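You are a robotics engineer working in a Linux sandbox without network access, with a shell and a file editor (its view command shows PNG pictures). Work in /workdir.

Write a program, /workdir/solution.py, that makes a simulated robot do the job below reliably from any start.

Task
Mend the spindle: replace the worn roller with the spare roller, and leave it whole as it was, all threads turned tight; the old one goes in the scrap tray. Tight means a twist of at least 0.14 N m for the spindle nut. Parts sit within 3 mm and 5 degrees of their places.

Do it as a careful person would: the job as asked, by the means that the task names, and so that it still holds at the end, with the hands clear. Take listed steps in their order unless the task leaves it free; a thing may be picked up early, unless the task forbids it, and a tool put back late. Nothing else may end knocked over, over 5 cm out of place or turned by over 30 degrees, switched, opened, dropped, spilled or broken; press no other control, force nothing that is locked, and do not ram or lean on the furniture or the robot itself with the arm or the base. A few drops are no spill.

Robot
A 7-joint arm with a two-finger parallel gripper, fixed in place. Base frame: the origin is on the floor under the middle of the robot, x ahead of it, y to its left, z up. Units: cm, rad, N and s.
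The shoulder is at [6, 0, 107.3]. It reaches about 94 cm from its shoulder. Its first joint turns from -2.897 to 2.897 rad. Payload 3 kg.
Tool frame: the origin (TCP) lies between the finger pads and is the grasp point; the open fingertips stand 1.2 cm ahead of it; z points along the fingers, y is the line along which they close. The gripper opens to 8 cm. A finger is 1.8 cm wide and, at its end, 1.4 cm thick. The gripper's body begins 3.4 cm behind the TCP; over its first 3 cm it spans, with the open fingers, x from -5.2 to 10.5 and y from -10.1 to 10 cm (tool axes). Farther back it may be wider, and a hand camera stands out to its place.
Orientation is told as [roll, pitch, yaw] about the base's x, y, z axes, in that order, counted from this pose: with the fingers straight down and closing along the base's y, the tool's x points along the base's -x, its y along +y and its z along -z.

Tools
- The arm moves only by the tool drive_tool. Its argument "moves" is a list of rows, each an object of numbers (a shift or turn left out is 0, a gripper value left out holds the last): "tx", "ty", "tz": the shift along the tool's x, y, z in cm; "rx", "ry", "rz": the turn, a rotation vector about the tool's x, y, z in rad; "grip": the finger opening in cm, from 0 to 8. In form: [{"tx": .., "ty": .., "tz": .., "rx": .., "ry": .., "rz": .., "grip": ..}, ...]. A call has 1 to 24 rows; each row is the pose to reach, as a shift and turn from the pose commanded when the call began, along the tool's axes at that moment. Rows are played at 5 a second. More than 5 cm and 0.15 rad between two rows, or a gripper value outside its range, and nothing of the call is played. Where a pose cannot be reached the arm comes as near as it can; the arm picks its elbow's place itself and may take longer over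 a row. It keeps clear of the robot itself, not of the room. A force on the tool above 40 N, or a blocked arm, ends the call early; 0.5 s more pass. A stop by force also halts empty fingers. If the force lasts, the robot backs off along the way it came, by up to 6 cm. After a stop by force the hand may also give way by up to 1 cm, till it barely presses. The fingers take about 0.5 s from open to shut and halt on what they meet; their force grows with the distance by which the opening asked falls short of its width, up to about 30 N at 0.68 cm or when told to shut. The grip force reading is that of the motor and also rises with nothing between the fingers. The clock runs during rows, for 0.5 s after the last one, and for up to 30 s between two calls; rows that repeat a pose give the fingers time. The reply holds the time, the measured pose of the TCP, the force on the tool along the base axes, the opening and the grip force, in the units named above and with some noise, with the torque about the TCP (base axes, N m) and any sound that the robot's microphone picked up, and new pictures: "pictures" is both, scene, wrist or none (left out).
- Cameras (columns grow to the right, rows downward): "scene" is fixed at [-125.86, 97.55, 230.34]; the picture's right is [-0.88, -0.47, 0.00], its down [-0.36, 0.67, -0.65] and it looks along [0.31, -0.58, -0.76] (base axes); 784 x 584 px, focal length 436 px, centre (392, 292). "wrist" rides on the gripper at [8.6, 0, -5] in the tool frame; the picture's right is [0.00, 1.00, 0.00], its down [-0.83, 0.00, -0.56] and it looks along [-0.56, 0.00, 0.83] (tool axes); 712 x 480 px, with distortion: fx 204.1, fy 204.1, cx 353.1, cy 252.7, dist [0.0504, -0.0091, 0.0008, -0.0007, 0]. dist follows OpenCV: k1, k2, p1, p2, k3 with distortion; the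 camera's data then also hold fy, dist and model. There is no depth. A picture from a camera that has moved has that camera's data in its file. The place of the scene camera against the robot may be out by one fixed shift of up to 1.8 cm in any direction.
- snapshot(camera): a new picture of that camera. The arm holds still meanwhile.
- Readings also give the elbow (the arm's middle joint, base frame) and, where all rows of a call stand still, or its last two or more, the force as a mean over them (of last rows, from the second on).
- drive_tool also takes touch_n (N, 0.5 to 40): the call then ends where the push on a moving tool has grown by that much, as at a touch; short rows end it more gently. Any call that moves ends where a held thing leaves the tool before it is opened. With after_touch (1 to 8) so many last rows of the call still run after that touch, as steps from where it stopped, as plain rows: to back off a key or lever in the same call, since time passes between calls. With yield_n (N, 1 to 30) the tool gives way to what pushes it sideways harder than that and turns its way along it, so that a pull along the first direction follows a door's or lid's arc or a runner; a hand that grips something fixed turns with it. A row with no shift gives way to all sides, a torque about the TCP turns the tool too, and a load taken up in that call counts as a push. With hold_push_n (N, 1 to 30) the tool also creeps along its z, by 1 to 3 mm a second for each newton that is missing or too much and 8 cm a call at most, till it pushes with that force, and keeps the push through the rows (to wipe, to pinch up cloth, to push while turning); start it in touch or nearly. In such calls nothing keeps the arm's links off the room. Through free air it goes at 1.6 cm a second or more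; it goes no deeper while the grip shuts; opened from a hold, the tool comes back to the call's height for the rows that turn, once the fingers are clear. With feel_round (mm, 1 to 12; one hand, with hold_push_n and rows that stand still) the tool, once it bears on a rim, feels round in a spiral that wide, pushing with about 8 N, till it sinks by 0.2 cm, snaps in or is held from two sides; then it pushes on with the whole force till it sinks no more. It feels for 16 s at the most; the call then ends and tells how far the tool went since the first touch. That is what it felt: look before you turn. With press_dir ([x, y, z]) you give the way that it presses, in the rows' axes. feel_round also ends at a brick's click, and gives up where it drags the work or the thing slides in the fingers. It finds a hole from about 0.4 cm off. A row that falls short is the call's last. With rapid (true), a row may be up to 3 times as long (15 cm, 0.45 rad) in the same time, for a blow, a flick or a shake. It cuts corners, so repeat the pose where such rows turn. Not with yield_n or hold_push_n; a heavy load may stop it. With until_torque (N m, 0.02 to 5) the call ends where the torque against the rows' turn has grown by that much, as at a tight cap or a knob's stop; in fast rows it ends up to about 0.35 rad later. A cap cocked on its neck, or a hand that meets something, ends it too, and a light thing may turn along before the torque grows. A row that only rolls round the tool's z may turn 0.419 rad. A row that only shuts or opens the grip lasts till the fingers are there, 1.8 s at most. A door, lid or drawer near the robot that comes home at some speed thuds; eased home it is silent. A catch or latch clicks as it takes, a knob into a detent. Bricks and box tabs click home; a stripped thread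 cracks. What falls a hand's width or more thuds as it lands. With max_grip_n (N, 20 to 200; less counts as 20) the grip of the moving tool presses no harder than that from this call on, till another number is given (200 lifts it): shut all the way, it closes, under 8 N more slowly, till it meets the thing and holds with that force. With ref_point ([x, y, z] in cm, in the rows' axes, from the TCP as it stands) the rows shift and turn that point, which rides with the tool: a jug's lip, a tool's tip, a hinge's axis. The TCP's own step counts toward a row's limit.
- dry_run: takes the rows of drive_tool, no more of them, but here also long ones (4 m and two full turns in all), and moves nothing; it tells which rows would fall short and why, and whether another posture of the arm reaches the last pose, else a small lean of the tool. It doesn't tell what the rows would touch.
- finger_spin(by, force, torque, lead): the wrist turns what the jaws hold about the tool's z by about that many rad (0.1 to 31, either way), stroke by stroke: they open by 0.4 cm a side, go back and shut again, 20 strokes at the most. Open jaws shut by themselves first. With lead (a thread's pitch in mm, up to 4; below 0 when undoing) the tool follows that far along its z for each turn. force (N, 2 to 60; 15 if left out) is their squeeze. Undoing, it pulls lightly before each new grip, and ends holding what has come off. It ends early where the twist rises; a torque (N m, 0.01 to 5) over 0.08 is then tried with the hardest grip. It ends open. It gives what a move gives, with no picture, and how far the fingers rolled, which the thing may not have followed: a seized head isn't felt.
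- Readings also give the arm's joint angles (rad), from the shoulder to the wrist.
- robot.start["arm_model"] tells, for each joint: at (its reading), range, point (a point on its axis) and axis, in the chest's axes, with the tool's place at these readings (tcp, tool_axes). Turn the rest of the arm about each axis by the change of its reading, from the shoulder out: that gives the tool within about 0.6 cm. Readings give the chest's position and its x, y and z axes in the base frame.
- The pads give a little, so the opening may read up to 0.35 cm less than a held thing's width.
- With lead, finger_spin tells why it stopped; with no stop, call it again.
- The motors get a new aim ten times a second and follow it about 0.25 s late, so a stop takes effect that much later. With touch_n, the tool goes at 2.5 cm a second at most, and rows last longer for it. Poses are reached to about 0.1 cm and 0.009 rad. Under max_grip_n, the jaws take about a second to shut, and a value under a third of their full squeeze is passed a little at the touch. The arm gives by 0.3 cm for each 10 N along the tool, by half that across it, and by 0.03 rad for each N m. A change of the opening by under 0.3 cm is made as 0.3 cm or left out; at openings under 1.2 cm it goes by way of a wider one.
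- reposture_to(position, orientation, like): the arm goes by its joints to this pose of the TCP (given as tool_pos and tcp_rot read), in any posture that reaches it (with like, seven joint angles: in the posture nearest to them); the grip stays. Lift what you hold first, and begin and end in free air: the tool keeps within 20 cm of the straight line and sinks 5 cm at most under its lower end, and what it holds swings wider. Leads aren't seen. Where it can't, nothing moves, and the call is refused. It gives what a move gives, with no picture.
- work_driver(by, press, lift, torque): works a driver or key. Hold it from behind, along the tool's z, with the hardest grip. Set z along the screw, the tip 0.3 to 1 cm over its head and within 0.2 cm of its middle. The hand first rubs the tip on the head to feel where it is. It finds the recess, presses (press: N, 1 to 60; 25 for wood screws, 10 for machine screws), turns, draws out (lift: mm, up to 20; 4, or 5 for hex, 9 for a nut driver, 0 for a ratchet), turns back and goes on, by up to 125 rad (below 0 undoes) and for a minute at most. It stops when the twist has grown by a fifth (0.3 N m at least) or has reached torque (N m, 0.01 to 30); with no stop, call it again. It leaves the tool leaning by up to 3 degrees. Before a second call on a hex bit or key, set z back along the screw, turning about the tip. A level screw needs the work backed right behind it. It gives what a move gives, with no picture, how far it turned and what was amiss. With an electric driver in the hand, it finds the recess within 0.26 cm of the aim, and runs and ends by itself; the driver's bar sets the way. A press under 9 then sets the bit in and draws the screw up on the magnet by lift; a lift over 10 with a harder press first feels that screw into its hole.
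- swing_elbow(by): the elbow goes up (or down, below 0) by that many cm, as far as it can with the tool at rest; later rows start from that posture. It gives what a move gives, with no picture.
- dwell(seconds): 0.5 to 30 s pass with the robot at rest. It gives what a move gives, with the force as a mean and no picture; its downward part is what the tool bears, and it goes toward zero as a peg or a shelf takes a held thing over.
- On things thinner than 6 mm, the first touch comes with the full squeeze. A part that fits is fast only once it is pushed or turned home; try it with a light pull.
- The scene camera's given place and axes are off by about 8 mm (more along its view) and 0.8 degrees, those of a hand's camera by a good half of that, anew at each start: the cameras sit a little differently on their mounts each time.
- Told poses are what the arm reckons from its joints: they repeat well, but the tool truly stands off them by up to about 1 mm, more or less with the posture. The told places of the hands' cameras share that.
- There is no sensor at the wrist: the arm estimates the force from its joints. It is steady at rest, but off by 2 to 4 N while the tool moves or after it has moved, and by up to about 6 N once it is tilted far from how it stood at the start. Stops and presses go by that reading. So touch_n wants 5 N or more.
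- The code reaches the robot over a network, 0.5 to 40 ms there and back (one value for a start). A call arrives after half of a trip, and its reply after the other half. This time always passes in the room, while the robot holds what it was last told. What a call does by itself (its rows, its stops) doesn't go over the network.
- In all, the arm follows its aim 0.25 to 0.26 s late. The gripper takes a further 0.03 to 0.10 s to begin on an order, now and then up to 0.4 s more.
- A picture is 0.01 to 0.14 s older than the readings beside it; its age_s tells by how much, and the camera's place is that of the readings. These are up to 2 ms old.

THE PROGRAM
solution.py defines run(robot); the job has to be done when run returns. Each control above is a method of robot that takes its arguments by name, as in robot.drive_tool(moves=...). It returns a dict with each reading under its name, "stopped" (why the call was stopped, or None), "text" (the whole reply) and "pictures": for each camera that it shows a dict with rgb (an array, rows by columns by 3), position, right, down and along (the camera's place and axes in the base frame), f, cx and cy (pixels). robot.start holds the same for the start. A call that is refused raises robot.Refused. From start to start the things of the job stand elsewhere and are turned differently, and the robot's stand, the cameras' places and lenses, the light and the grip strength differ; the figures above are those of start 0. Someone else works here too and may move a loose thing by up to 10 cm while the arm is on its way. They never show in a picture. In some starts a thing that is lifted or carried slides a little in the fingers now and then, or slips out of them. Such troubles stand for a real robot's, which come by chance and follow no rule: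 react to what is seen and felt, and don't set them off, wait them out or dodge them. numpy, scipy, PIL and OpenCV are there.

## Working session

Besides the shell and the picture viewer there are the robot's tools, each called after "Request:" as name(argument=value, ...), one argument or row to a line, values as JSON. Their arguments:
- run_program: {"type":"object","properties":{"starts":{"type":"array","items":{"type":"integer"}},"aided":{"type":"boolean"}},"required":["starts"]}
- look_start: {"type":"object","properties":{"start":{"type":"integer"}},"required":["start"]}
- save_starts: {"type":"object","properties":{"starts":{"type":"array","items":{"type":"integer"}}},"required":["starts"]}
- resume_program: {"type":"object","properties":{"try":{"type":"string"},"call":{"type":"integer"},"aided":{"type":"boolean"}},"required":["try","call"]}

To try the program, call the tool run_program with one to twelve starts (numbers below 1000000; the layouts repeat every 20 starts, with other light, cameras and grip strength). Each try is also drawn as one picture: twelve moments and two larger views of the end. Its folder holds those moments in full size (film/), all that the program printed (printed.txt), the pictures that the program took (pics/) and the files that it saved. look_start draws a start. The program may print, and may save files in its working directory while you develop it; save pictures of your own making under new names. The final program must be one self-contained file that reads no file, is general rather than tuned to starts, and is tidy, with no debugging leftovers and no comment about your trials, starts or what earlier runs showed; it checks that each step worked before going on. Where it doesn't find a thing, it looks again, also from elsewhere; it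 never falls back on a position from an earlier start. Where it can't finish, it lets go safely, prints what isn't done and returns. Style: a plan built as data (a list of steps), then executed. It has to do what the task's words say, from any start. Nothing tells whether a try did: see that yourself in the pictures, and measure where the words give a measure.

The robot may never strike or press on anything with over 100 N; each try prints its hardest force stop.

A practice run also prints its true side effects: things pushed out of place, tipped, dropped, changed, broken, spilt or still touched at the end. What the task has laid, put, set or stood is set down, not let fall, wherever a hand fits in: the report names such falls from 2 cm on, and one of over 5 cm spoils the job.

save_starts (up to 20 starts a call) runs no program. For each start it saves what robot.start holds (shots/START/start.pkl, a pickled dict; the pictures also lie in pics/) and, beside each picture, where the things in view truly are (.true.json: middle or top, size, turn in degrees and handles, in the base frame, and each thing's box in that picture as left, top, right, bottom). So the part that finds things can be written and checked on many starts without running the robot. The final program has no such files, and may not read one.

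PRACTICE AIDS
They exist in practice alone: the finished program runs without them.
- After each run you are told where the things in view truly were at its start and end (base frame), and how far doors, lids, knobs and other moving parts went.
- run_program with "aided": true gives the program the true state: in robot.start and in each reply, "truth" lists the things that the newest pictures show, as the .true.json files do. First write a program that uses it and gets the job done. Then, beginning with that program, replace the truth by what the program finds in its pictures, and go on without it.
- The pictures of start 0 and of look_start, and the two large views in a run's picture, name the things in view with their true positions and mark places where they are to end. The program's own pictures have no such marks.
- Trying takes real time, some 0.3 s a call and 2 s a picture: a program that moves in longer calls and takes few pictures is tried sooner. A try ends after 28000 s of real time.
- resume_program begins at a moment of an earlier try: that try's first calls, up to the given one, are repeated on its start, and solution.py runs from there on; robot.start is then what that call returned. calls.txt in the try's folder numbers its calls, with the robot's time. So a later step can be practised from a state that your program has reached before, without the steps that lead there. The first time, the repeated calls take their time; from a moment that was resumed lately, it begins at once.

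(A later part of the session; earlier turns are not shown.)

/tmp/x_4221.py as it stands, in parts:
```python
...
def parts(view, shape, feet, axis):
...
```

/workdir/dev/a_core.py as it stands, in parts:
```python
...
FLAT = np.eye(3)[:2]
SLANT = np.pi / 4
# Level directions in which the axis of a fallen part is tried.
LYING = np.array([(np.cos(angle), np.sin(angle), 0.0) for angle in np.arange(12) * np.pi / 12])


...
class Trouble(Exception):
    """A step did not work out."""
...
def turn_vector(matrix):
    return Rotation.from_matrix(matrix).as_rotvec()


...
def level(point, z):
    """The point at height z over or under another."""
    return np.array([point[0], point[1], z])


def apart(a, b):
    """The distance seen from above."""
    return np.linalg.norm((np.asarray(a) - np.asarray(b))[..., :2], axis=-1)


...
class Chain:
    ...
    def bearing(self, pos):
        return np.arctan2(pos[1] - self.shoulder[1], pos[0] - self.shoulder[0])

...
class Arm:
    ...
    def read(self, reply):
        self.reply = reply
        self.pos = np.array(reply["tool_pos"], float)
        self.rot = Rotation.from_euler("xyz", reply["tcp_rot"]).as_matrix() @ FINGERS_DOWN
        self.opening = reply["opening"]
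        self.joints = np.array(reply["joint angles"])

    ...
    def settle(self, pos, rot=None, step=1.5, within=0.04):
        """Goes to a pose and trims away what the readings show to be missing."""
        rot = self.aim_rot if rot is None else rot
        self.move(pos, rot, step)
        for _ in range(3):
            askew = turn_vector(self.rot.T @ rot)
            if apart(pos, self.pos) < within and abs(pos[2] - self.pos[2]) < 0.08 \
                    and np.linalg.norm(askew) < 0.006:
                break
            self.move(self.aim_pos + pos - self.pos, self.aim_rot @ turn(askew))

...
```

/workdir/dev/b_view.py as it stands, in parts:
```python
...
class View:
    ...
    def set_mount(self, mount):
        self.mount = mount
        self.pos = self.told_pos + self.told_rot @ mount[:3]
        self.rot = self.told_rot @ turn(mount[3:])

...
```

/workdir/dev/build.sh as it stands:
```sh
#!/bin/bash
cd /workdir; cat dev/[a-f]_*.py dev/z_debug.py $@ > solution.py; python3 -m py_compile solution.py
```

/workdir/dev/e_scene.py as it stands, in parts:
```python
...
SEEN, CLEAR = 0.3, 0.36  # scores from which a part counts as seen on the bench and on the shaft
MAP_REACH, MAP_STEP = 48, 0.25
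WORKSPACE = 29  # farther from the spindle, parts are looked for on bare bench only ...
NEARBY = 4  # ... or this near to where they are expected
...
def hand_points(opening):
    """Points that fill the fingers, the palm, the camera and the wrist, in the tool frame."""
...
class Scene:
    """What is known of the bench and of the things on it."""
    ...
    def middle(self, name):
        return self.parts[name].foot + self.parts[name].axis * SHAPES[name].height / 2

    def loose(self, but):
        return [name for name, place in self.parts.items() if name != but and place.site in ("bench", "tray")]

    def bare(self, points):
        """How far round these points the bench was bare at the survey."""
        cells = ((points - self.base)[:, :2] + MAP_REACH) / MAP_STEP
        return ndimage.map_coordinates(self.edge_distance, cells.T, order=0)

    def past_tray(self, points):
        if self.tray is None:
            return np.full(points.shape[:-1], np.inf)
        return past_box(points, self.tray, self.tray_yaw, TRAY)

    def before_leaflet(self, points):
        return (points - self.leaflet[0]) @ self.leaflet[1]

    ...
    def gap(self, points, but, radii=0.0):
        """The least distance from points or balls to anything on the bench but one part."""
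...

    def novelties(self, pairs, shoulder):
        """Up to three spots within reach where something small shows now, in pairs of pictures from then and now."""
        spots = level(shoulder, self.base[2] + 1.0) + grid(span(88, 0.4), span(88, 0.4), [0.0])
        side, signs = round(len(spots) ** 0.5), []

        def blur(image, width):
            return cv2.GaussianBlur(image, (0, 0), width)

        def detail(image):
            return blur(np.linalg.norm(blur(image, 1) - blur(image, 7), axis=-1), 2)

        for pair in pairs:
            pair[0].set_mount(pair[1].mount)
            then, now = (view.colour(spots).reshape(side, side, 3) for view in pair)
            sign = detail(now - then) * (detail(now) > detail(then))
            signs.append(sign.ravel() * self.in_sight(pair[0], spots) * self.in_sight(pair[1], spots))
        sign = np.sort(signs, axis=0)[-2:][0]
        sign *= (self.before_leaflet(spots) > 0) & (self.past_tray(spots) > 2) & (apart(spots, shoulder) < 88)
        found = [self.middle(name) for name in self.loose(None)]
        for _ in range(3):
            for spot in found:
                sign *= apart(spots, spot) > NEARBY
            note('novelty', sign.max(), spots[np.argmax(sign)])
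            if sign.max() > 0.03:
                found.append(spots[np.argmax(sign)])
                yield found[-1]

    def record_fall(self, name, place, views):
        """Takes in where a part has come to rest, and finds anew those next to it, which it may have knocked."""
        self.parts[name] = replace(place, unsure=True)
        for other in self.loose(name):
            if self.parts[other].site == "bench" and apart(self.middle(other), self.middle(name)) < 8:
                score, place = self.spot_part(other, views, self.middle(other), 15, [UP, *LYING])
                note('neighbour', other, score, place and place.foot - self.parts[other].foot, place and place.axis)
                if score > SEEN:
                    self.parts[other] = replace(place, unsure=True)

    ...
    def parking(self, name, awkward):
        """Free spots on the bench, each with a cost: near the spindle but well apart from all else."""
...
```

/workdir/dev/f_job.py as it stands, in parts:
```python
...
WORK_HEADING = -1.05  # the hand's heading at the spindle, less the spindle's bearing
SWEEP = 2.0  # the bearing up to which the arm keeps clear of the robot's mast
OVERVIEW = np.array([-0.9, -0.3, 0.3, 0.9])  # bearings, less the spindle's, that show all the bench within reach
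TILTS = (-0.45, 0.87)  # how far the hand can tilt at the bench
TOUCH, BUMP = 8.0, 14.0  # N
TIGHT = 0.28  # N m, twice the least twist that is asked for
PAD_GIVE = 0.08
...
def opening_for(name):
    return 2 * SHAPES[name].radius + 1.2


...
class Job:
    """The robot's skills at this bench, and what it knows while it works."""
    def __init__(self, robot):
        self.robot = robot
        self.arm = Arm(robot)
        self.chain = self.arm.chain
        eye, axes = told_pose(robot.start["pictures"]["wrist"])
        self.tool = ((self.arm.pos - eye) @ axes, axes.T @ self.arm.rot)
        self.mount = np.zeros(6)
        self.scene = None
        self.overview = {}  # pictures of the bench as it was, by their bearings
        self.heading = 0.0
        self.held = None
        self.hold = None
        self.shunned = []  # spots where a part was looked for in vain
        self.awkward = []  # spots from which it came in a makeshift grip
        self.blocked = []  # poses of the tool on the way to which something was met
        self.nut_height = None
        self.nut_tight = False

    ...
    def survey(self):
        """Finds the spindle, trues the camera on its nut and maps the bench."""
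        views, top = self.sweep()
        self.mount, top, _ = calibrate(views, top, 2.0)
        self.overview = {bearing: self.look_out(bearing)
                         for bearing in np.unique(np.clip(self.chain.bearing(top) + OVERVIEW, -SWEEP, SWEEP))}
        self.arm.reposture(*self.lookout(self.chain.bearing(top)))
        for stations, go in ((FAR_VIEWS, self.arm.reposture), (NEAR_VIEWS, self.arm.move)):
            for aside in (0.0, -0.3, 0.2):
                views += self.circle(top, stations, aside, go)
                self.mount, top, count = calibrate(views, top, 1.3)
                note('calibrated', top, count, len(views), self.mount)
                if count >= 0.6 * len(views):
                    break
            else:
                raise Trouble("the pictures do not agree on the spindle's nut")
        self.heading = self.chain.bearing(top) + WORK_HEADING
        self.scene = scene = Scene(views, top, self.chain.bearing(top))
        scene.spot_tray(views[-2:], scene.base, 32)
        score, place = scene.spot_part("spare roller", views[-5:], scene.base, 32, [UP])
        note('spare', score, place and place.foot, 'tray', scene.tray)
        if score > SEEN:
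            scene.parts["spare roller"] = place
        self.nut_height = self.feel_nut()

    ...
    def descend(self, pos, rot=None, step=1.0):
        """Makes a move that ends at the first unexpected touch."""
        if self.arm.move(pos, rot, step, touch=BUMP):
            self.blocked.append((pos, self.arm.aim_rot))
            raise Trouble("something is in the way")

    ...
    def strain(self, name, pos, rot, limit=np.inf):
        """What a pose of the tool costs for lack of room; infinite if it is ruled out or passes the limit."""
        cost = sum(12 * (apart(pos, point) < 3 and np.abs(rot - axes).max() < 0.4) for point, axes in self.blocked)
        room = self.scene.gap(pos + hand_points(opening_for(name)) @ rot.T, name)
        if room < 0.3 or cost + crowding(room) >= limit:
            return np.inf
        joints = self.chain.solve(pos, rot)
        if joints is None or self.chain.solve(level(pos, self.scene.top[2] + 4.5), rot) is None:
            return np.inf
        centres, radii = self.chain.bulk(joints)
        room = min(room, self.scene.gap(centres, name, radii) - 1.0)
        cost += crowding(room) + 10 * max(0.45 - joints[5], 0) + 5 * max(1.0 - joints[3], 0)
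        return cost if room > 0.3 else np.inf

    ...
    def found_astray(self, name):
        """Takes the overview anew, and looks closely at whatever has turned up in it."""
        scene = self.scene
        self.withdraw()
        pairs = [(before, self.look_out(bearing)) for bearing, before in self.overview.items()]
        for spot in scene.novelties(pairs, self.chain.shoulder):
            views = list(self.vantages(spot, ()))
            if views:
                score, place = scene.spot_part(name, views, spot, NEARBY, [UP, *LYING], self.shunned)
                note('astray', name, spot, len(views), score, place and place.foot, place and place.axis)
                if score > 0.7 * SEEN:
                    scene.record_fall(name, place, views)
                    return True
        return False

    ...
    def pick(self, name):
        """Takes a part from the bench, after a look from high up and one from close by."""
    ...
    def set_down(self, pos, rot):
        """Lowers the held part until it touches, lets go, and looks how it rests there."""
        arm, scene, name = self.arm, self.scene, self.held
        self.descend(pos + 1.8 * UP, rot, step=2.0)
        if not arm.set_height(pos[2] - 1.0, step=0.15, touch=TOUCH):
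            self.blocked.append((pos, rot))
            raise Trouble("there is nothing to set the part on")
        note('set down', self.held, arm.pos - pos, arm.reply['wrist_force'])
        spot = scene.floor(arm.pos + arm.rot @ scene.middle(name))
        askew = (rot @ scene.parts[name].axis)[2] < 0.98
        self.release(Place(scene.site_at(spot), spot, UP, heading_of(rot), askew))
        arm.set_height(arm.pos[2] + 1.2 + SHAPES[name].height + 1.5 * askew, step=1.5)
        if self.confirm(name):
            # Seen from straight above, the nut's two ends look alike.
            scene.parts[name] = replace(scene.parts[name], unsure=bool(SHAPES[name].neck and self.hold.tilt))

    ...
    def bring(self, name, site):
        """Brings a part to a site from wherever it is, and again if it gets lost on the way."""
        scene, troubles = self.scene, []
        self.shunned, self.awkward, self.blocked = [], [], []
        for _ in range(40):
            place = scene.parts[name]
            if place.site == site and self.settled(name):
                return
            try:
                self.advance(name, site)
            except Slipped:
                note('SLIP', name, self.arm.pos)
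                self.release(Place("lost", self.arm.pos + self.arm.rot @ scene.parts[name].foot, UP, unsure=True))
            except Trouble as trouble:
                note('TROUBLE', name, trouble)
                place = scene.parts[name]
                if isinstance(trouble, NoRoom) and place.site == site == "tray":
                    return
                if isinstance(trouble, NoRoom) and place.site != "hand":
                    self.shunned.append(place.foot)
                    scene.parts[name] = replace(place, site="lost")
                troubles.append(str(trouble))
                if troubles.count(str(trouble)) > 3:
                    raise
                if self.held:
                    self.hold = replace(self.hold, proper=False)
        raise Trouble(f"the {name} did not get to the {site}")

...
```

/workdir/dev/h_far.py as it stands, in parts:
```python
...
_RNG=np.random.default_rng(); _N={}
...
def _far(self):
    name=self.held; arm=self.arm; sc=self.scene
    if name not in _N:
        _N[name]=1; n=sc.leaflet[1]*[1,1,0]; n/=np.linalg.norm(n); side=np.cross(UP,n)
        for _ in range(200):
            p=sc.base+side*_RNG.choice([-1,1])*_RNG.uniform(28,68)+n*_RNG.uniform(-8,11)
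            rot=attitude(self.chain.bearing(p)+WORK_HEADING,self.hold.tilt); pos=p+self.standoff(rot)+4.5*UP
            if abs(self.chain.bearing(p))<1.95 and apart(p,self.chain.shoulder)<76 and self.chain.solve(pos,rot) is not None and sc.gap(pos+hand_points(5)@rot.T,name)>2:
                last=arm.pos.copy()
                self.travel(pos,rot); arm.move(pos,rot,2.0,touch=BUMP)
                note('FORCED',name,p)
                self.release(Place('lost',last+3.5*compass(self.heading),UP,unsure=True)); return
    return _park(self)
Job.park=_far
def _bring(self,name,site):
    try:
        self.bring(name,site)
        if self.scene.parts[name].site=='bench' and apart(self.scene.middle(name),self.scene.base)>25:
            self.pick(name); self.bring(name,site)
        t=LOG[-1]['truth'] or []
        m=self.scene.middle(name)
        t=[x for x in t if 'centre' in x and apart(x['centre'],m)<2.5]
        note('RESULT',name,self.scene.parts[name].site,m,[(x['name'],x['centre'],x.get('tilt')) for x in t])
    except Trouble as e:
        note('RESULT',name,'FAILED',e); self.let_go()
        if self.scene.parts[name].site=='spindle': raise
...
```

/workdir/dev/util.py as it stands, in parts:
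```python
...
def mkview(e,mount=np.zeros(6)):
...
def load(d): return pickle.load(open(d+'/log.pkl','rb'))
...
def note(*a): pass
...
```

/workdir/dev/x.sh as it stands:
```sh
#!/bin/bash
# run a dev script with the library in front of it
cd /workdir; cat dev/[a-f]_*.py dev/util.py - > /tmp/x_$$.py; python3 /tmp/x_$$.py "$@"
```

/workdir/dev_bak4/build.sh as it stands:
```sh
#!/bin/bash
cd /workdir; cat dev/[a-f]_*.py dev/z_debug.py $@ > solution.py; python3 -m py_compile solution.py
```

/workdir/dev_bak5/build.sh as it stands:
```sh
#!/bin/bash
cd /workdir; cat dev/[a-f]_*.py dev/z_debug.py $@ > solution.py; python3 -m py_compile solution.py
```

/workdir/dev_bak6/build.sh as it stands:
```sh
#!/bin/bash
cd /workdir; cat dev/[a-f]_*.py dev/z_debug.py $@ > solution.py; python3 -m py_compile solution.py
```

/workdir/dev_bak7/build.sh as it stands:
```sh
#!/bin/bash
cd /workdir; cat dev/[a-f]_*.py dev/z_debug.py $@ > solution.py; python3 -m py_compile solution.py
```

View /tmp/m.png

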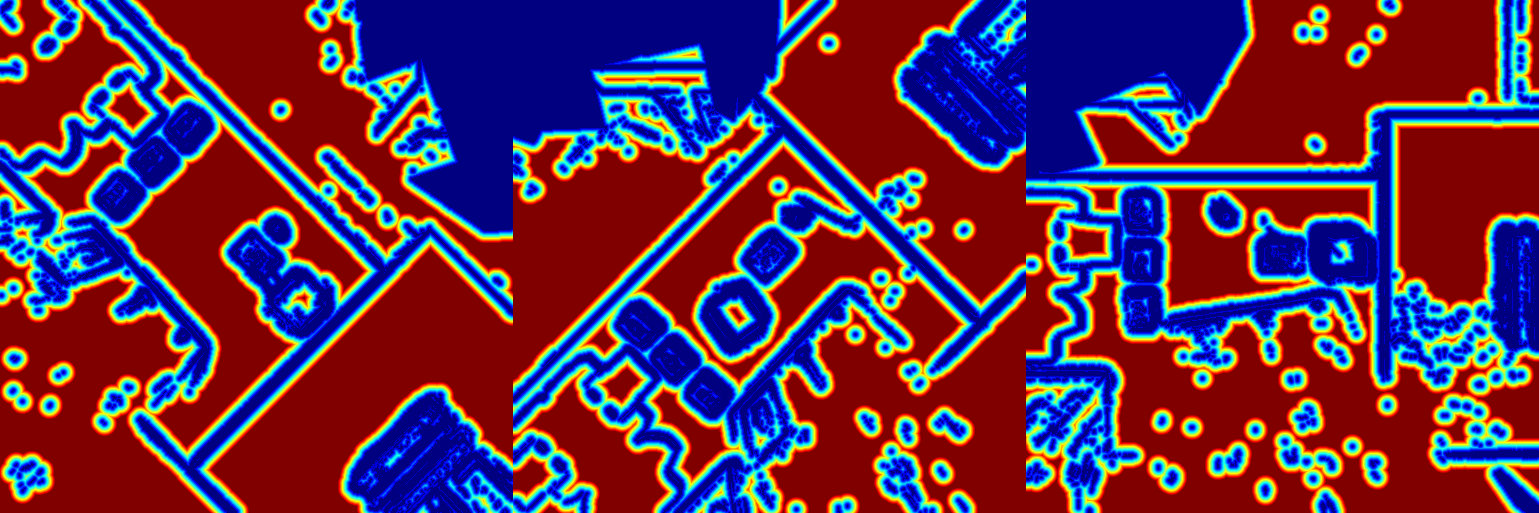

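```bash
cd /workdir; python3 - <<'EOF'
p='dev/f_job.py'; s=open(p).read()
def rep(a,b,n=1):
    global s
    assert s.count(a)>=1,a
    s=s.replace(a,b) if n==0 else s.replace(a,b,n)
rep('''        self.scene = scene = Scene(views, top, self.chain.bearing(top))
''','''        for view in self.overview.values():
            view.set_mount(self.mount)
        self.scene = scene = Scene([*views, *self.overview.values()], top, self.chain.bearing(top))
''')
rep('''            self.blocked.append((pos, self.arm.aim_rot))
''','')
rep('''            self.blocked.append((pos, rot))
            raise Trouble("there is nothing''','''            raise Trouble("there is nothing''')
rep('''                self.blocked.append((pos, rot))
''','')
rep('''                note('TROUBLE', name, trouble)
''','''                note('TROUBLE', name, trouble)
                self.blocked.append((self.arm.pos, self.arm.rot))
''')
rep("self.blocked = []  # poses of the tool on the way to which something was met","self.blocked = []  # poses of the tool in which something went wrong")
rep('''        cost = sum(12 * (apart(pos, point) < 3 and np.abs(rot - axes).max() < 0.4) for point, axes in self.blocked)
        room = self.scene.gap(pos + hand_points(opening_for(name)) @ rot.T, name)
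''','''        hand = pos + hand_points(opening_for(name)) @ rot.T
        cost = sum(10 * (np.abs(rot - axes).max() < 0.4) + 3 * (rot[:, 1] @ axes[:, 1]) ** 2
                   for point, axes in self.blocked if apart(pos, point) < 3)
        cost += 10 * self.scene.clutter(hand)
        room = self.scene.gap(hand, name)
''')
rep("for spot in scene.novelties(pairs, self.chain.shoulder):","for spot in scene.novelties(pairs, self.chain):")
rep("                if score > 0.7 * SEEN:\n                    scene.record_fall","                if score > 0.85 * SEEN:\n                    scene.record_fall")
rep('''SWEEP = 2.0  # the bearing up to which the arm keeps clear of the robot's mast
''','')
rep('''TOUCH, BUMP = 8.0, 14.0  # N
''','')
open(p,'w').write(s)

p='dev/a_core.py'; s=open(p).read()
rep('''SLANT = np.pi / 4
''','''SLANT = np.pi / 4
SWEEP = 2.0  # the bearing up to which the arm keeps clear of the robot's mast
TOUCH, BUMP = 8.0, 14.0  # N
''')
rep('''            askew = turn_vector(self.rot.T @ rot)
            if apart''','''            askew = turn_vector(self.rot.T @ rot)
            if self.reply["wrist_force"][2] > BUMP:
                raise Trouble("something is in the way")
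            if apart''')
rep("return np.arctan2(pos[1] - self.shoulder[1], pos[0] - self.shoulder[0])","return np.arctan2(pos[..., 1] - self.shoulder[1], pos[..., 0] - self.shoulder[0])")
open(p,'w').write(s)

p='dev/e_scene.py'; s=open(p).read()
rep("MAP_REACH, MAP_STEP = 48, 0.25","MAP_REACH, MAP_STEP = 64, 0.25")
rep('''    def past_tray(self, points):''','''    def clutter(self, points):
        """The share of the low ones of these points that are on other people's things, away from the spindle."""
        low = points[(points[:, 2] < self.base[2] + 1.7) & (apart(points, self.base) > WORKSPACE - 3)]
        return np.mean(np.clip(1 - self.bare(low) / 0.8, 0, 1)) if len(low) else 0.0

    def past_tray(self, points):''')
rep("def novelties(self, pairs, shoulder):","def novelties(self, pairs, chain):")
rep("spots = level(shoulder, self.base[2] + 1.0)","spots = level(chain.shoulder, self.base[2] + 1.0)")
rep('''            pair[0].set_mount(pair[1].mount)
''','')
old=s[s.index("        sign *= (self.before_leaflet(spots) > 0) & (self.past_tray(spots) > 2)"):s.index("    def record_fall(")]
new='''        sign *= (apart(spots, chain.shoulder) < 88) & (np.abs(chain.bearing(spots)) < SWEEP + 0.1) \\
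            & (self.before_leaflet(spots) > 0) & (self.past_tray(spots) > 2)
        for known in (self.base, *map(self.middle, self.loose(None))):
            sign *= apart(spots, known) > 7
        for _ in range(3):
            best = np.argmax(sign)
            note('novelty', sign[best], spots[best])
            if sign[best] > 0.08:
                yield spots[best]
            sign *= apart(spots, spots[best]) > NEARBY

'''
s=s.replace(old,new)
open(p,'w').write(s)

p='dev/h_far.py'; s=open(p).read()
rep("n*_RNG.uniform(-8,11)","n*_RNG.uniform(-8,6)")
rep('''        if self.scene.parts[name].site=='bench' and apart(self.scene.middle(name),self.scene.base)>25:
            self.pick(name); self.bring(name,site)
''','')
s=s.replace("def _bring(self,name,site):","_settled=Job.settled\nJob.settled=lambda self,name: _settled(self,name) and apart(self.scene.middle(name),self.scene.base)<25\ndef _bring(self,name,site):")
open(p,'w').write(s)
EOF
grep -n "bearing(" dev/[a-f]_*.py | grep -v "chain.bearing(\(top\|self\|point\|spots\)" ; dev/x.sh <<'EOF'
for s in (3002,3003,3007,3013,3015,3018):
    log=load(f'runs/039_start{s}')['log']; e=log[-1]
    ids=[i for i,x in enumerate(log) if x['parts'] is None]
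    lo=[i for i in ids if log[i]['tag']=='look_out']; ov=lo[-4:]
    b=np.arctan2(e['top'][1],e['top'][0]-6)
    for use in ([i for i in ids if i not in ov],ids):
        t=time.time(); sc=Scene([mkview(log[i],e['mount']) for i in use],e['top'],b)
        print(s,len(use),sc.yaw,sc.leaflet[1],sc.before_leaflet(sc.base),len(sc.parking('nut',[])),round(time.time()-t,1))
EOF
```

```text
dev/a_core.py:172:    def bearing(self, pos):
dev/a_core.py:177:        return (heading_of(rot) - self.bearing(pos) + 5.5) % (2 * np.pi) - 5.5
dev/a_core.py:181:        joints = np.array([self.bearing(pos), 0.2, 0.0, 2.0, 0.0, 1.0, -np.pi - self.wound(pos, rot)])
dev/a_core.py:200:        swing = self.wound(pos, rot) + self.bearing(pos) - self.wound(origin, first) - self.bearing(origin)
3002 13 0.0 [-0.081 -0.838  0.54 ] 21.03677462019741 421 6.3
3002 17 0.0 [-0.081 -0.838  0.54 ] 21.03677462019741 420 7.3
3003 13 -0.78 [-0.582 -0.607  0.54 ] 16.829419696157927 313 5.9
3003 17 -0.78 [-0.582 -0.607  0.54 ] 16.829419696157927 323 6.9
3007 13 0.79 [-0.548  0.639  0.54 ] 20.61603912779347 412 5.4
3007 17 0.79 [-0.548  0.639  0.54 ] 20.61603912779347 409 6.6
3013 13 1.57 [-0.831 -0.133  0.54 ] 9.676916325290811 211 5.6
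3013 17 1.57 [-0.833 -0.121  0.54 ] 10.09765181769476 213 6.6
3015 13 -1.57 [-0.837  0.085  0.54 ] 19.35383265058162 370 5.5
3015 17 -1.57 [-0.837  0.085  0.54 ] 19.35383265058162 372 6.8
3018 13 0.0 [-0.247 -0.804  0.54 ] 14.725742234138195 327 5.3
3018 17 0.0 [-0.247 -0.804  0.54 ] 14.725742234138195 328 6.4
```

```bash
cd /workdir; dev/build.sh dev/h_far.py
```

```text
(no output)
```

Request:
run_program(
  starts=[3021,3025,3029,3030,3033,3036,3037,3039],
  aided=true,
)

```text
start 3021: the program did not end by itself; ended at 54 s after 38 calls; force stops 0; side effects: none; picture: runs/040_start3021/film.png
truly, at the start (base frame, cm): rubber roller middle [14.3, 56.7, 79.3], turned -45.0 degrees; spare roller middle [33.4, 38.1, 75.7], turned 23.0 degrees; rubber roller middle [14.3, 56.7, 88.5], turned -45.0 degrees; steel collar middle [14.3, 56.7, 90.7], turned -45.0 degrees; bronze bush middle [14.3, 56.7, 91.8], turned -45.0 degrees; spindle nut middle [14.3, 56.7, 93.1], turned -45.0 degrees; worn roller middle [14.3, 56.7, 83.9], turned -45.0 degrees; scrap tray top [3.7, 67.3, 74.4], turned -45.0 degrees
truly, at the end (base frame, cm): rubber roller middle [14.3, 56.7, 79.3], turned -45.0 degrees; spare roller middle [33.4, 38.1, 75.7], turned 23.0 degrees; rubber roller middle [14.3, 56.7, 88.5], turned -45.0 degrees; spindle nut middle [14.3, 56.7, 93.1], turned -45.0 degrees; worn roller middle [14.3, 56.7, 83.9], turned -45.0 degrees; scrap tray top [3.7, 67.3, 74.4], turned -45.0 degrees; scrap tray middle [3.7, 67.3, 75.5], turned -45.0 degrees
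truly, parts that move: brown mailer left wall top turns from 90 (shut) to 0 (open) degrees: 0 at the start, 0 to 0 on the way, 0 at the end; brown mailer left inner wall turns from 90 (shut) to 0 (open) degrees: 0 at the start, 0 to 0 on the way, 0 at the end; brown mailer left outer wall turns from 90 (shut) to 0 (open) degrees: -0 at the start, -0 to -0 on the way, -0 at the end; brown mailer left back ear turns from 90 (shut) to 0 (open) degrees: 0 at the start, 0 to 0 on the way, 0 at the end; brown mailer left front ear turns from 90 (shut) to 0 (open) degrees: -0 at the start, -0 to -0 on the way, -0 at the end; brown mailer left lid wing turns from 90 (shut) to 0 (open) degrees: 0 at the start, 0 to 0 on the way, 0 at the end

start 3025: the program did not end by itself; ended at 56 s after 38 calls; force stops 0; side effects: none; picture: runs/040_start3025/film.png
truly, at the start (base frame, cm): rubber roller middle [35.5, 63.8, 79.3], turned -45.0 degrees; spare roller middle [46.4, 53.9, 75.7], turned -108.0 degrees; rubber roller middle [35.5, 63.8, 88.5], turned -45.0 degrees; steel collar middle [35.5, 63.8, 90.7], turned -45.0 degrees; bronze bush middle [35.5, 63.8, 91.8], turned -45.0 degrees; spindle nut middle [35.5, 63.8, 93.1], turned -45.0 degrees; worn roller middle [35.5, 63.8, 83.9], turned -45.0 degrees; scrap tray top [24.9, 74.4, 74.4], turned -45.0 degrees
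truly, at the end (base frame, cm): rubber roller middle [35.5, 63.8, 79.3], turned -45.0 degrees; spare roller middle [46.4, 53.9, 75.7], turned -108.0 degrees; rubber roller middle [35.5, 63.8, 88.5], turned -45.0 degrees; spindle nut middle [35.5, 63.8, 93.1], turned -45.0 degrees; worn roller middle [35.5, 63.8, 83.9], turned -45.0 degrees; scrap tray top [24.9, 74.4, 74.4], turned -45.0 degrees; scrap tray middle [24.9, 74.4, 75.5], turned -45.0 degrees; leaflet middle [61.9, 79.6, 87.3], turned -55.0 degrees
truly, parts that move: brown mailer left front ear turns from 90 (shut) to 0 (open) degrees: -0 at the start, -0 to -0 on the way, -0 at the end

start 3029: the program ran to its end; ended at 900 s after 349 calls; force stops 0; side effects: none; picture: runs/040_start3029/film.png
truly, at the start (base frame, cm): rubber roller middle [20.0, 70.2, 79.3], turned 0.0 degrees; spare roller middle [10.7, 70.9, 75.7], turned -131.0 degrees; rubber roller middle [20.0, 70.2, 88.5], turned 0.0 degrees; steel collar middle [20.0, 70.2, 90.7], turned 0.0 degrees; bronze bush middle [20.0, 70.2, 91.8], turned 0.0 degrees; spindle nut middle [20.0, 70.2, 93.1], turned 0.0 degrees; worn roller middle [20.0, 70.2, 83.9], turned 0.0 degrees; scrap tray top [21.8, 59.9, 74.4], turned -88.0 degrees
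truly, at the end (base frame, cm): rubber roller middle [20.0, 70.2, 79.3], turned 0.0 degrees; spare roller middle [10.7, 70.9, 75.7], turned -131.0 degrees; nylon spacer middle [2.1, 68.8, 74.6], turned -5.0 degrees; rubber roller middle [9.2, 55.1, 75.7], turned 157.0 degrees; steel collar middle [3.5, 76.1, 74.5], turned -6.0 degrees; bronze bush middle [6.5, 62.7, 74.6], turned 53.0 degrees; spindle nut middle [33.5, 65.8, 74.7], turned -27.0 degrees; worn roller middle [20.0, 70.2, 83.9], turned 0.0 degrees; scrap tray top [21.8, 59.9, 74.4], turned -88.0 degrees; scrap tray middle [21.8, 59.9, 75.5], turned -88.0 degrees
truly, parts that move: brown mailer left inner wall turns from 90 (shut) to 0 (open) degrees: 0 at the start, 0 to 0 on the way, 0 at the end; brown mailer left wall top turns from 90 (shut) to 0 (open) degrees: 0 at the start, 0 to 0 on the way, 0 at the end; brown mailer left outer wall turns from 90 (shut) to 0 (open) degrees: -0 at the start, -0 to -0 on the way, -0 at the end; brown mailer left front ear turns from 90 (shut) to 0 (open) degrees: -0 at the start, -0 to -0 on the way, -0 at the end; brown mailer left back ear turns from 90 (shut) to 0 (open) degrees: 0 at the start, 0 to 0 on the way, 0 at the end
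The spindle is mended.

start 3030: the program ran to its end; ended at 931 s after 362 calls; force stops 0; side effects: none; picture: runs/040_start3030/film.png
truly, at the start (base frame, cm): rubber roller middle [35.5, 56.7, 79.3], turned -45.0 degrees; spare roller middle [50.1, 44.9, 75.7], turned 6.0 degrees; rubber roller middle [35.5, 56.7, 88.5], turned -45.0 degrees; steel collar middle [35.5, 56.7, 90.7], turned -45.0 degrees; bronze bush middle [35.5, 56.7, 91.8], turned -45.0 degrees; spindle nut middle [35.5, 56.7, 93.1], turned -45.0 degrees; worn roller middle [35.5, 56.7, 83.9], turned -45.0 degrees; scrap tray top [24.9, 67.3, 74.4], turned -45.0 degrees; scrap tray middle [24.9, 67.3, 75.5], turned -45.0 degrees
truly, at the end (base frame, cm): rubber roller middle [35.5, 56.7, 79.3], turned -45.0 degrees; spare roller middle [50.1, 44.9, 75.7], turned 6.0 degrees; nylon spacer middle [31.7, 40.8, 74.6], turned -119.0 degrees; rubber roller middle [19.2, 53.7, 75.7], turned -45.0 degrees; steel collar middle [60.3, 34.6, 76.0], turned -75.0 degrees; bronze bush middle [27.9, 47.7, 74.6], turned -28.0 degrees; spindle nut middle [40.3, 46.1, 74.7], turned -72.0 degrees; worn roller middle [35.5, 56.7, 83.9], turned -45.0 degrees; scrap tray top [24.9, 67.3, 74.4], turned -45.0 degrees; jotter middle [52.5, 24.9, 74.8], turned -42.0 degrees; scrap tray middle [24.9, 67.3, 75.5], turned -45.0 degrees; diary middle [61.1, 33.4, 74.8], turned -47.0 degrees; leaflet middle [58.7, 68.4, 87.3], turned -44.0 degrees
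truly, parts that move: brown mailer left front ear turns from 90 (shut) to 0 (open) degrees: -0 at the start, -0 to -0 on the way, 0 at the end; brown mailer left wall top turns from 90 (shut) to 0 (open) degrees: 0 at the start, -0.2 to 0.2 on the way, -0.1 at the end; brown mailer left inner wall turns from 90 (shut) to 0 (open) degrees: 0 at the start, -0.1 to 0.2 on the way, 0.1 at the end; brown mailer left outer wall turns from 90 (shut) to 0 (open) degrees: -0 at the start, -0 to 0.2 on the way, 0 at the end; brown mailer left back ear turns from 90 (shut) to 0 (open) degrees: 0 at the start, 0 to 0 on the way, 0 at the end; brown mailer front wall turns from 90 (shut) to 0 (open) degrees: 0 at the start, 0 to 0 on the way, 0 at the end; brown mailer back wall turns from 90 (shut) to 0 (open) degrees: -0 at the start, -0 to -0 on the way, 0 at the end; brown mailer left lid wing turns from 90 (shut) to 0 (open) degrees: 0 at the start, 0 to 0 on the way, 0 at the end
The spindle is mended.

start 3033: the program ran to its end; ended at 929 s after 381 calls; force stops 0; side effects: none; picture: runs/040_start3033/film.png
truly, at the start (base frame, cm): rubber roller middle [60.2, 50.0, 79.3], turned -90.0 degrees; spare roller middle [50.4, 36.0, 75.7], turned 131.0 degrees; nylon spacer middle [60.2, 50.0, 86.2], turned -90.0 degrees; rubber roller middle [60.2, 50.0, 88.5], turned -90.0 degrees; steel collar middle [60.2, 50.0, 90.7], turned -90.0 degrees; bronze bush middle [60.2, 50.0, 91.8], turned -90.0 degrees; spindle nut middle [60.2, 50.0, 93.1], turned -90.0 degrees; worn roller middle [60.2, 50.0, 83.9], turned -90.0 degrees; scrap tray top [60.2, 65.0, 74.4], turned -90.0 degrees
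truly, at the end (base frame, cm): rubber roller middle [60.2, 50.0, 79.3], turned -90.0 degrees; nylon spacer middle [60.2, 50.0, 81.6], turned -90.0 degrees; spare roller middle [50.4, 36.0, 75.7], turned 131.0 degrees; nylon spacer middle [66.5, 27.4, 74.6], turned -95.0 degrees; rubber roller middle [46.2, 63.5, 75.7], turned -21.0 degrees; steel collar middle [48.5, 54.7, 74.5], turned -79.0 degrees; bronze bush middle [63.3, 39.5, 74.6], turned -31.0 degrees; spindle nut middle [47.2, 45.6, 74.7], turned -131.0 degrees; worn roller middle [60.2, 50.0, 83.9], turned -90.0 degrees; scrap tray top [60.2, 65.0, 74.4], turned -90.0 degrees; diary middle [61.5, 15.5, 74.8], turned -92.0 degrees; planner middle [73.3, 15.5, 74.8], turned -86.0 degrees; jotter middle [49.7, 15.5, 74.8], turned -87.0 degrees; brown mailer left inner wall middle [56.7, 5.8, 74.2], turned to 0.1 degrees (shut 90.0, open 0.0); leaflet middle [82.5, 44.5, 87.3], turned -81.0 degrees; brown mailer left wall top middle [56.7, 2.3, 74.2], turned to -0.1 degrees (shut 90.0, open 0.0)
truly, parts that move: brown mailer left outer wall turns from 90 (shut) to 0 (open) degrees: -0 at the start, -0.1 to 0.5 on the way, 0 at the end; brown mailer left front ear turns from 90 (shut) to 0 (open) degrees: -0 at the start, -0 to -0 on the way, 0 at the end; brown mailer front wall turns from 90 (shut) to 0 (open) degrees: 0 at the start, 0 to 0 on the way, 0 at the end; brown mailer left wall top turns from 90 (shut) to 0 (open) degrees: 0 at the start, -0.1 to 0.1 on the way, -0.1 at the end; brown mailer left back ear turns from 90 (shut) to 0 (open) degrees: 0 at the start, 0 to 0.1 on the way, 0.1 at the end; brown mailer left inner wall turns from 90 (shut) to 0 (open) degrees: 0 at the start, 0 to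 0.1 on the way, 0.1 at the end; brown mailer left lid wing turns from 90 (shut) to 0 (open) degrees: 0 at the start, 0 to 0.2 on the way, 0.1 at the end; brown mailer back wall turns from 90 (shut) to 0 (open) degrees: -0 at the start, -0 to -0 on the way, -0 at the end
The spindle is mended.

start 3036: the program ran to its end; ended at 1117 s after 413 calls; force stops 0; side effects: none; picture: runs/040_start3036/film.png
truly, at the start (base frame, cm): rubber roller middle [53.2, 60.2, 79.3], turned -45.0 degrees; nylon spacer middle [53.2, 60.2, 81.6], turned -45.0 degrees; spare roller middle [55.9, 42.3, 75.7], turned -66.0 degrees; nylon spacer middle [53.2, 60.2, 86.2], turned -45.0 degrees; rubber roller middle [53.2, 60.2, 88.5], turned -45.0 degrees; steel collar middle [53.2, 60.2, 90.7], turned -45.0 degrees; bronze bush middle [53.2, 60.2, 91.8], turned -45.0 degrees; spindle nut middle [53.2, 60.2, 93.1], turned -45.0 degrees; worn roller middle [53.2, 60.2, 83.9], turned -45.0 degrees; scrap tray top [42.6, 70.9, 74.4], turned -45.0 degrees
truly, at the end (base frame, cm): rubber roller middle [53.2, 60.2, 79.3], turned -45.0 degrees; spare roller middle [55.9, 42.3, 75.7], turned -66.0 degrees; nylon spacer middle [44.2, 45.3, 74.6], turned 69.0 degrees; rubber roller middle [34.3, 58.7, 75.7], turned -85.0 degrees; steel collar middle [41.1, 52.9, 74.5], turned -64.0 degrees; spindle nut middle [47.2, 49.7, 74.7], turned -120.0 degrees; worn roller middle [53.2, 60.2, 83.9], turned -45.0 degrees; scrap tray top [42.6, 70.9, 74.4], turned -45.0 degrees; scrap tray middle [42.6, 70.9, 75.5], turned -45.0 degrees; jotter middle [69.7, 28.2, 74.8], turned -40.0 degrees
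truly, parts that move: brown mailer left inner wall turns from 90 (shut) to 0 (open) degrees: 0 at the start, 0 to 0 on the way, -0 at the end; brown mailer left outer wall turns from 90 (shut) to 0 (open) degrees: -0 at the start, -0 to -0 on the way, 0 at the end; brown mailer left front ear turns from 90 (shut) to 0 (open) degrees: -0 at the start, -0 to -0 on the way, -0 at the end; brown mailer left back ear turns from 90 (shut) to 0 (open) degrees: 0 at the start, 0 to 0 on the way, 0 at the end; brown mailer left lid wing turns from 90 (shut) to 0 (open) degrees: 0 at the start, 0 to 0 on the way, 0 at the end; brown mailer left wall top turns from 90 (shut) to 0 (open) degrees: 0 at the start, 0 to 0 on the way, -0 at the end; brown mailer front wall turns from 90 (shut) to 0 (open) degrees: 0 at the start, 0 to 0 on the way, -0 at the end
The spindle is mended.

start 3037: the program ran to its end; ended at 920 s after 365 calls; force stops 0; side effects: none; picture: runs/040_start3037/film.png
truly, at the start (base frame, cm): rubber roller middle [28.4, 70.9, 79.3], turned -45.0 degrees; nylon spacer middle [28.4, 70.9, 81.6], turned -45.0 degrees; spare roller middle [25.5, 53.8, 75.7], turned -122.0 degrees; rubber roller middle [28.4, 70.9, 88.5], turned -45.0 degrees; worn roller middle [28.4, 70.9, 83.9], turned -45.0 degrees; jotter middle [45.4, 39.0, 74.8], turned -42.0 degrees; brown mailer left front ear middle [56.6, 24.9, 74.1], turned to -0.0 degrees (shut 90.0, open 0.0); brown mailer left inner wall middle [57.2, 37.0, 74.1], turned to 0.0 degrees (shut 90.0, open 0.0); brown mailer left wall top middle [59.7, 34.5, 74.1], turned to 0.0 degrees (shut 90.0, open 0.0)
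truly, at the end (base frame, cm): rubber roller middle [28.4, 70.9, 79.3], turned -45.0 degrees; spare roller middle [25.5, 53.8, 75.7], turned -122.0 degrees; nylon spacer middle [14.9, 67.9, 74.6], turned -47.0 degrees; rubber roller middle [43.9, 56.0, 75.7], turned -8.0 degrees; steel collar middle [34.2, 57.3, 74.5], turned 3.0 degrees; bronze bush middle [19.6, 61.9, 74.6], turned -78.0 degrees; spindle nut middle [37.6, 63.5, 74.7], turned -131.0 degrees; worn roller middle [28.4, 70.9, 83.9], turned -45.0 degrees; scrap tray top [17.8, 81.5, 74.4], turned -45.0 degrees; scrap tray middle [17.8, 81.5, 75.5], turned -45.0 degrees
truly, parts that move: brown mailer left front ear turns from 90 (shut) to 0 (open) degrees: -0 at the start, -0 to -0 on the way, -0 at the end; brown mailer left inner wall turns from 90 (shut) to 0 (open) degrees: 0 at the start, 0 to 0 on the way, -0 at the end; brown mailer left wall top turns from 90 (shut) to 0 (open) degrees: 0 at the start, 0 to 0 on the way, -0 at the end; brown mailer front wall turns from 90 (shut) to 0 (open) degrees: 0 at the start, 0 to 0 on the way, 0 at the end; brown mailer left back ear turns from 90 (shut) to 0 (open) degrees: 0 at the start, 0 to 0 on the way, 0 at the end; brown mailer left outer wall turns from 90 (shut) to 0 (open) degrees: -0 at the start, -0 to -0 on the way, 0 at the end; brown mailer left lid wing turns from 90 (shut) to 0 (open) degrees: 0 at the start, 0 to 0 on the way, 0 at the end; brown mailer back wall turns from 90 (shut) to 0 (open) degrees: -0 at the start, -0 to -0 on the way, 0 at the end
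The spindle is mended.

start 3039: the program ran to its end; ended at 846 s after 322 calls; force stops 0; side effects: none; picture: runs/040_start3039/film.png
truly, at the start (base frame, cm): rubber roller middle [49.6, 49.6, 79.3], turned -45.0 degrees; spare roller middle [61.1, 35.7, 75.7], turned -34.0 degrees; rubber roller middle [49.6, 49.6, 88.5], turned -45.0 degrees; steel collar middle [49.6, 49.6, 90.7], turned -45.0 degrees; bronze bush middle [49.6, 49.6, 91.8], turned -45.0 degrees; spindle nut middle [49.6, 49.6, 93.1], turned -45.0 degrees; worn roller middle [49.6, 49.6, 83.9], turned -45.0 degrees; scrap tray top [39.0, 60.2, 74.4], turned -45.0 degrees
truly, at the end (base frame, cm): rubber roller middle [49.6, 49.6, 79.3], turned -45.0 degrees; spare roller middle [61.1, 35.7, 75.7], turned -34.0 degrees; nylon spacer middle [60.2, 51.1, 74.6], turned 107.0 degrees; rubber roller middle [48.4, 28.9, 75.7], turned 114.0 degrees; steel collar middle [36.1, 46.6, 74.5], turned 12.0 degrees; bronze bush middle [42.1, 40.6, 74.6], turned -33.0 degrees; spindle nut middle [51.4, 37.5, 74.7], turned -79.0 degrees; worn roller middle [49.6, 49.6, 83.9], turned -45.0 degrees; scrap tray top [39.0, 60.2, 74.4], turned -45.0 degrees; leaflet middle [75.2, 65.7, 87.3], turned -47.0 degrees; scrap tray middle [39.0, 60.2, 75.5], turned -45.0 degrees; planner middle [83.3, 34.5, 74.8], turned -41.0 degrees; diary middle [75.0, 26.2, 74.8], turned -47.0 degrees
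truly, parts that move: brown mailer left inner wall turns from 90 (shut) to 0 (open) degrees: 0 at the start, 0 to 0.2 on the way, 0.2 at the end; brown mailer left outer wall turns from 90 (shut) to 0 (open) degrees: -0 at the start, -0.1 to -0 on the way, -0 at the end; brown mailer left back ear turns from 90 (shut) to 0 (open) degrees: 0 at the start, 0 to 0 on the way, -0 at the end; brown mailer left front ear turns from 90 (shut) to 0 (open) degrees: -0 at the start, -0 to -0 on the way, -0 at the end; brown mailer left lid wing turns from 90 (shut) to 0 (open) degrees: 0 at the start, 0 to 0 on the way, 0 at the end; brown mailer left wall top turns from 90 (shut) to 0 (open) degrees: -0 at the start, -0.2 to -0 on the way, -0.2 at the end; brown mailer front wall turns from 90 (shut) to 0 (open) degrees: 0 at the start, 0 to 0 on the way, -0 at the end; brown mailer back wall turns from 90 (shut) to 0 (open) degrees: -0 at the start, -0 to -0 on the way, -0 at the end
The spindle is mended.
```

```bash
cd /workdir; for s in 3021 3025; do echo == $s; ls -la runs/040_start$s; cat runs/040_start$s/printed.txt | tail -5; tail -3 runs/040_start$s/notes.txt; tail -3 runs/040_start$s/calls.txt; done; free -m; nproc; cat /sys/fs/cgroup/memory.max /sys/fs/cgroup/memory.peak /sys/fs/cgroup/memory.events 2>/dev/null; dmesg 2>/dev/null | tail -5; df -h /workdir /tmp | cat
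```

```text
== 3021
total 1384
drwxr-xr-x   4 agent agent    4096 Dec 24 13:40 .
drwxr-xr-x 217 agent agent   12288 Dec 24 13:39 ..
-rw-r--r--   1 agent agent     749 Jan  1  1970 calls.txt
drwxr-xr-x   2 agent agent    4096 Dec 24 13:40 film
-rw-r--r--   1 agent agent 1295837 Jan  1  1970 film.png
-rw-r--r--   1 agent agent     161 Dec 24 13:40 notes.txt
drwxr-xr-x   2 agent agent    4096 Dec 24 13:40 pics
-rw-r--r--   1 agent agent       0 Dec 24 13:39 printed.txt
-rw-r--r--   1 agent agent   85973 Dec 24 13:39 solution.py
c20 p8 t31 calibrated [14.19 56.69 94.16] 5 5 [0.12 0.01 -0.19 0.01 0.00 0.00]
c37 p16 t54 calibrated [14.25 56.70 93.88] 13 13 [0.01 -0.02 0.18 0.01 0.00 0.00]
35 52.8 s snapshot
36 54.1 s drive_tool
37 54.1 s snapshot
== 3025
total 1468
drwxr-xr-x   4 agent agent    4096 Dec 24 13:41 .
drwxr-xr-x 217 agent agent   12288 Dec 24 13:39 ..
-rw-r--r--   1 agent agent     749 Jan  1  1970 calls.txt
drwxr-xr-x   2 agent agent    4096 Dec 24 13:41 film
-rw-r--r--   1 agent agent 1380990 Jan  1  1970 film.png
-rw-r--r--   1 agent agent     167 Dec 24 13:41 notes.txt
drwxr-xr-x   2 agent agent    4096 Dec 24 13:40 pics
-rw-r--r--   1 agent agent       0 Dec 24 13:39 printed.txt
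-rw-r--r--   1 agent agent   85973 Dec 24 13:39 solution.py
c20 p8 t32 calibrated [35.11 63.63 95.10] 5 5 [-0.01 0.04 0.26 -0.02 -0.00 -0.00]
c37 p16 t56 calibrated [35.48 63.78 93.80] 13 13 [-0.31 -0.23 1.19 -0.01 -0.00 0.00]
35 54.6 s snapshot
36 56.0 s drive_tool
37 56.0 s snapshot
               total        used        free      shared  buff/cache   available
Mem:            3984         335        3588          13         284        3649
Swap:              0           0           0
2
Filesystem      Size  Used Avail Use% Mounted on
/dev/vda        252G   13G   69G  16% /
/dev/vda        252G   13G   69G  16% /
```

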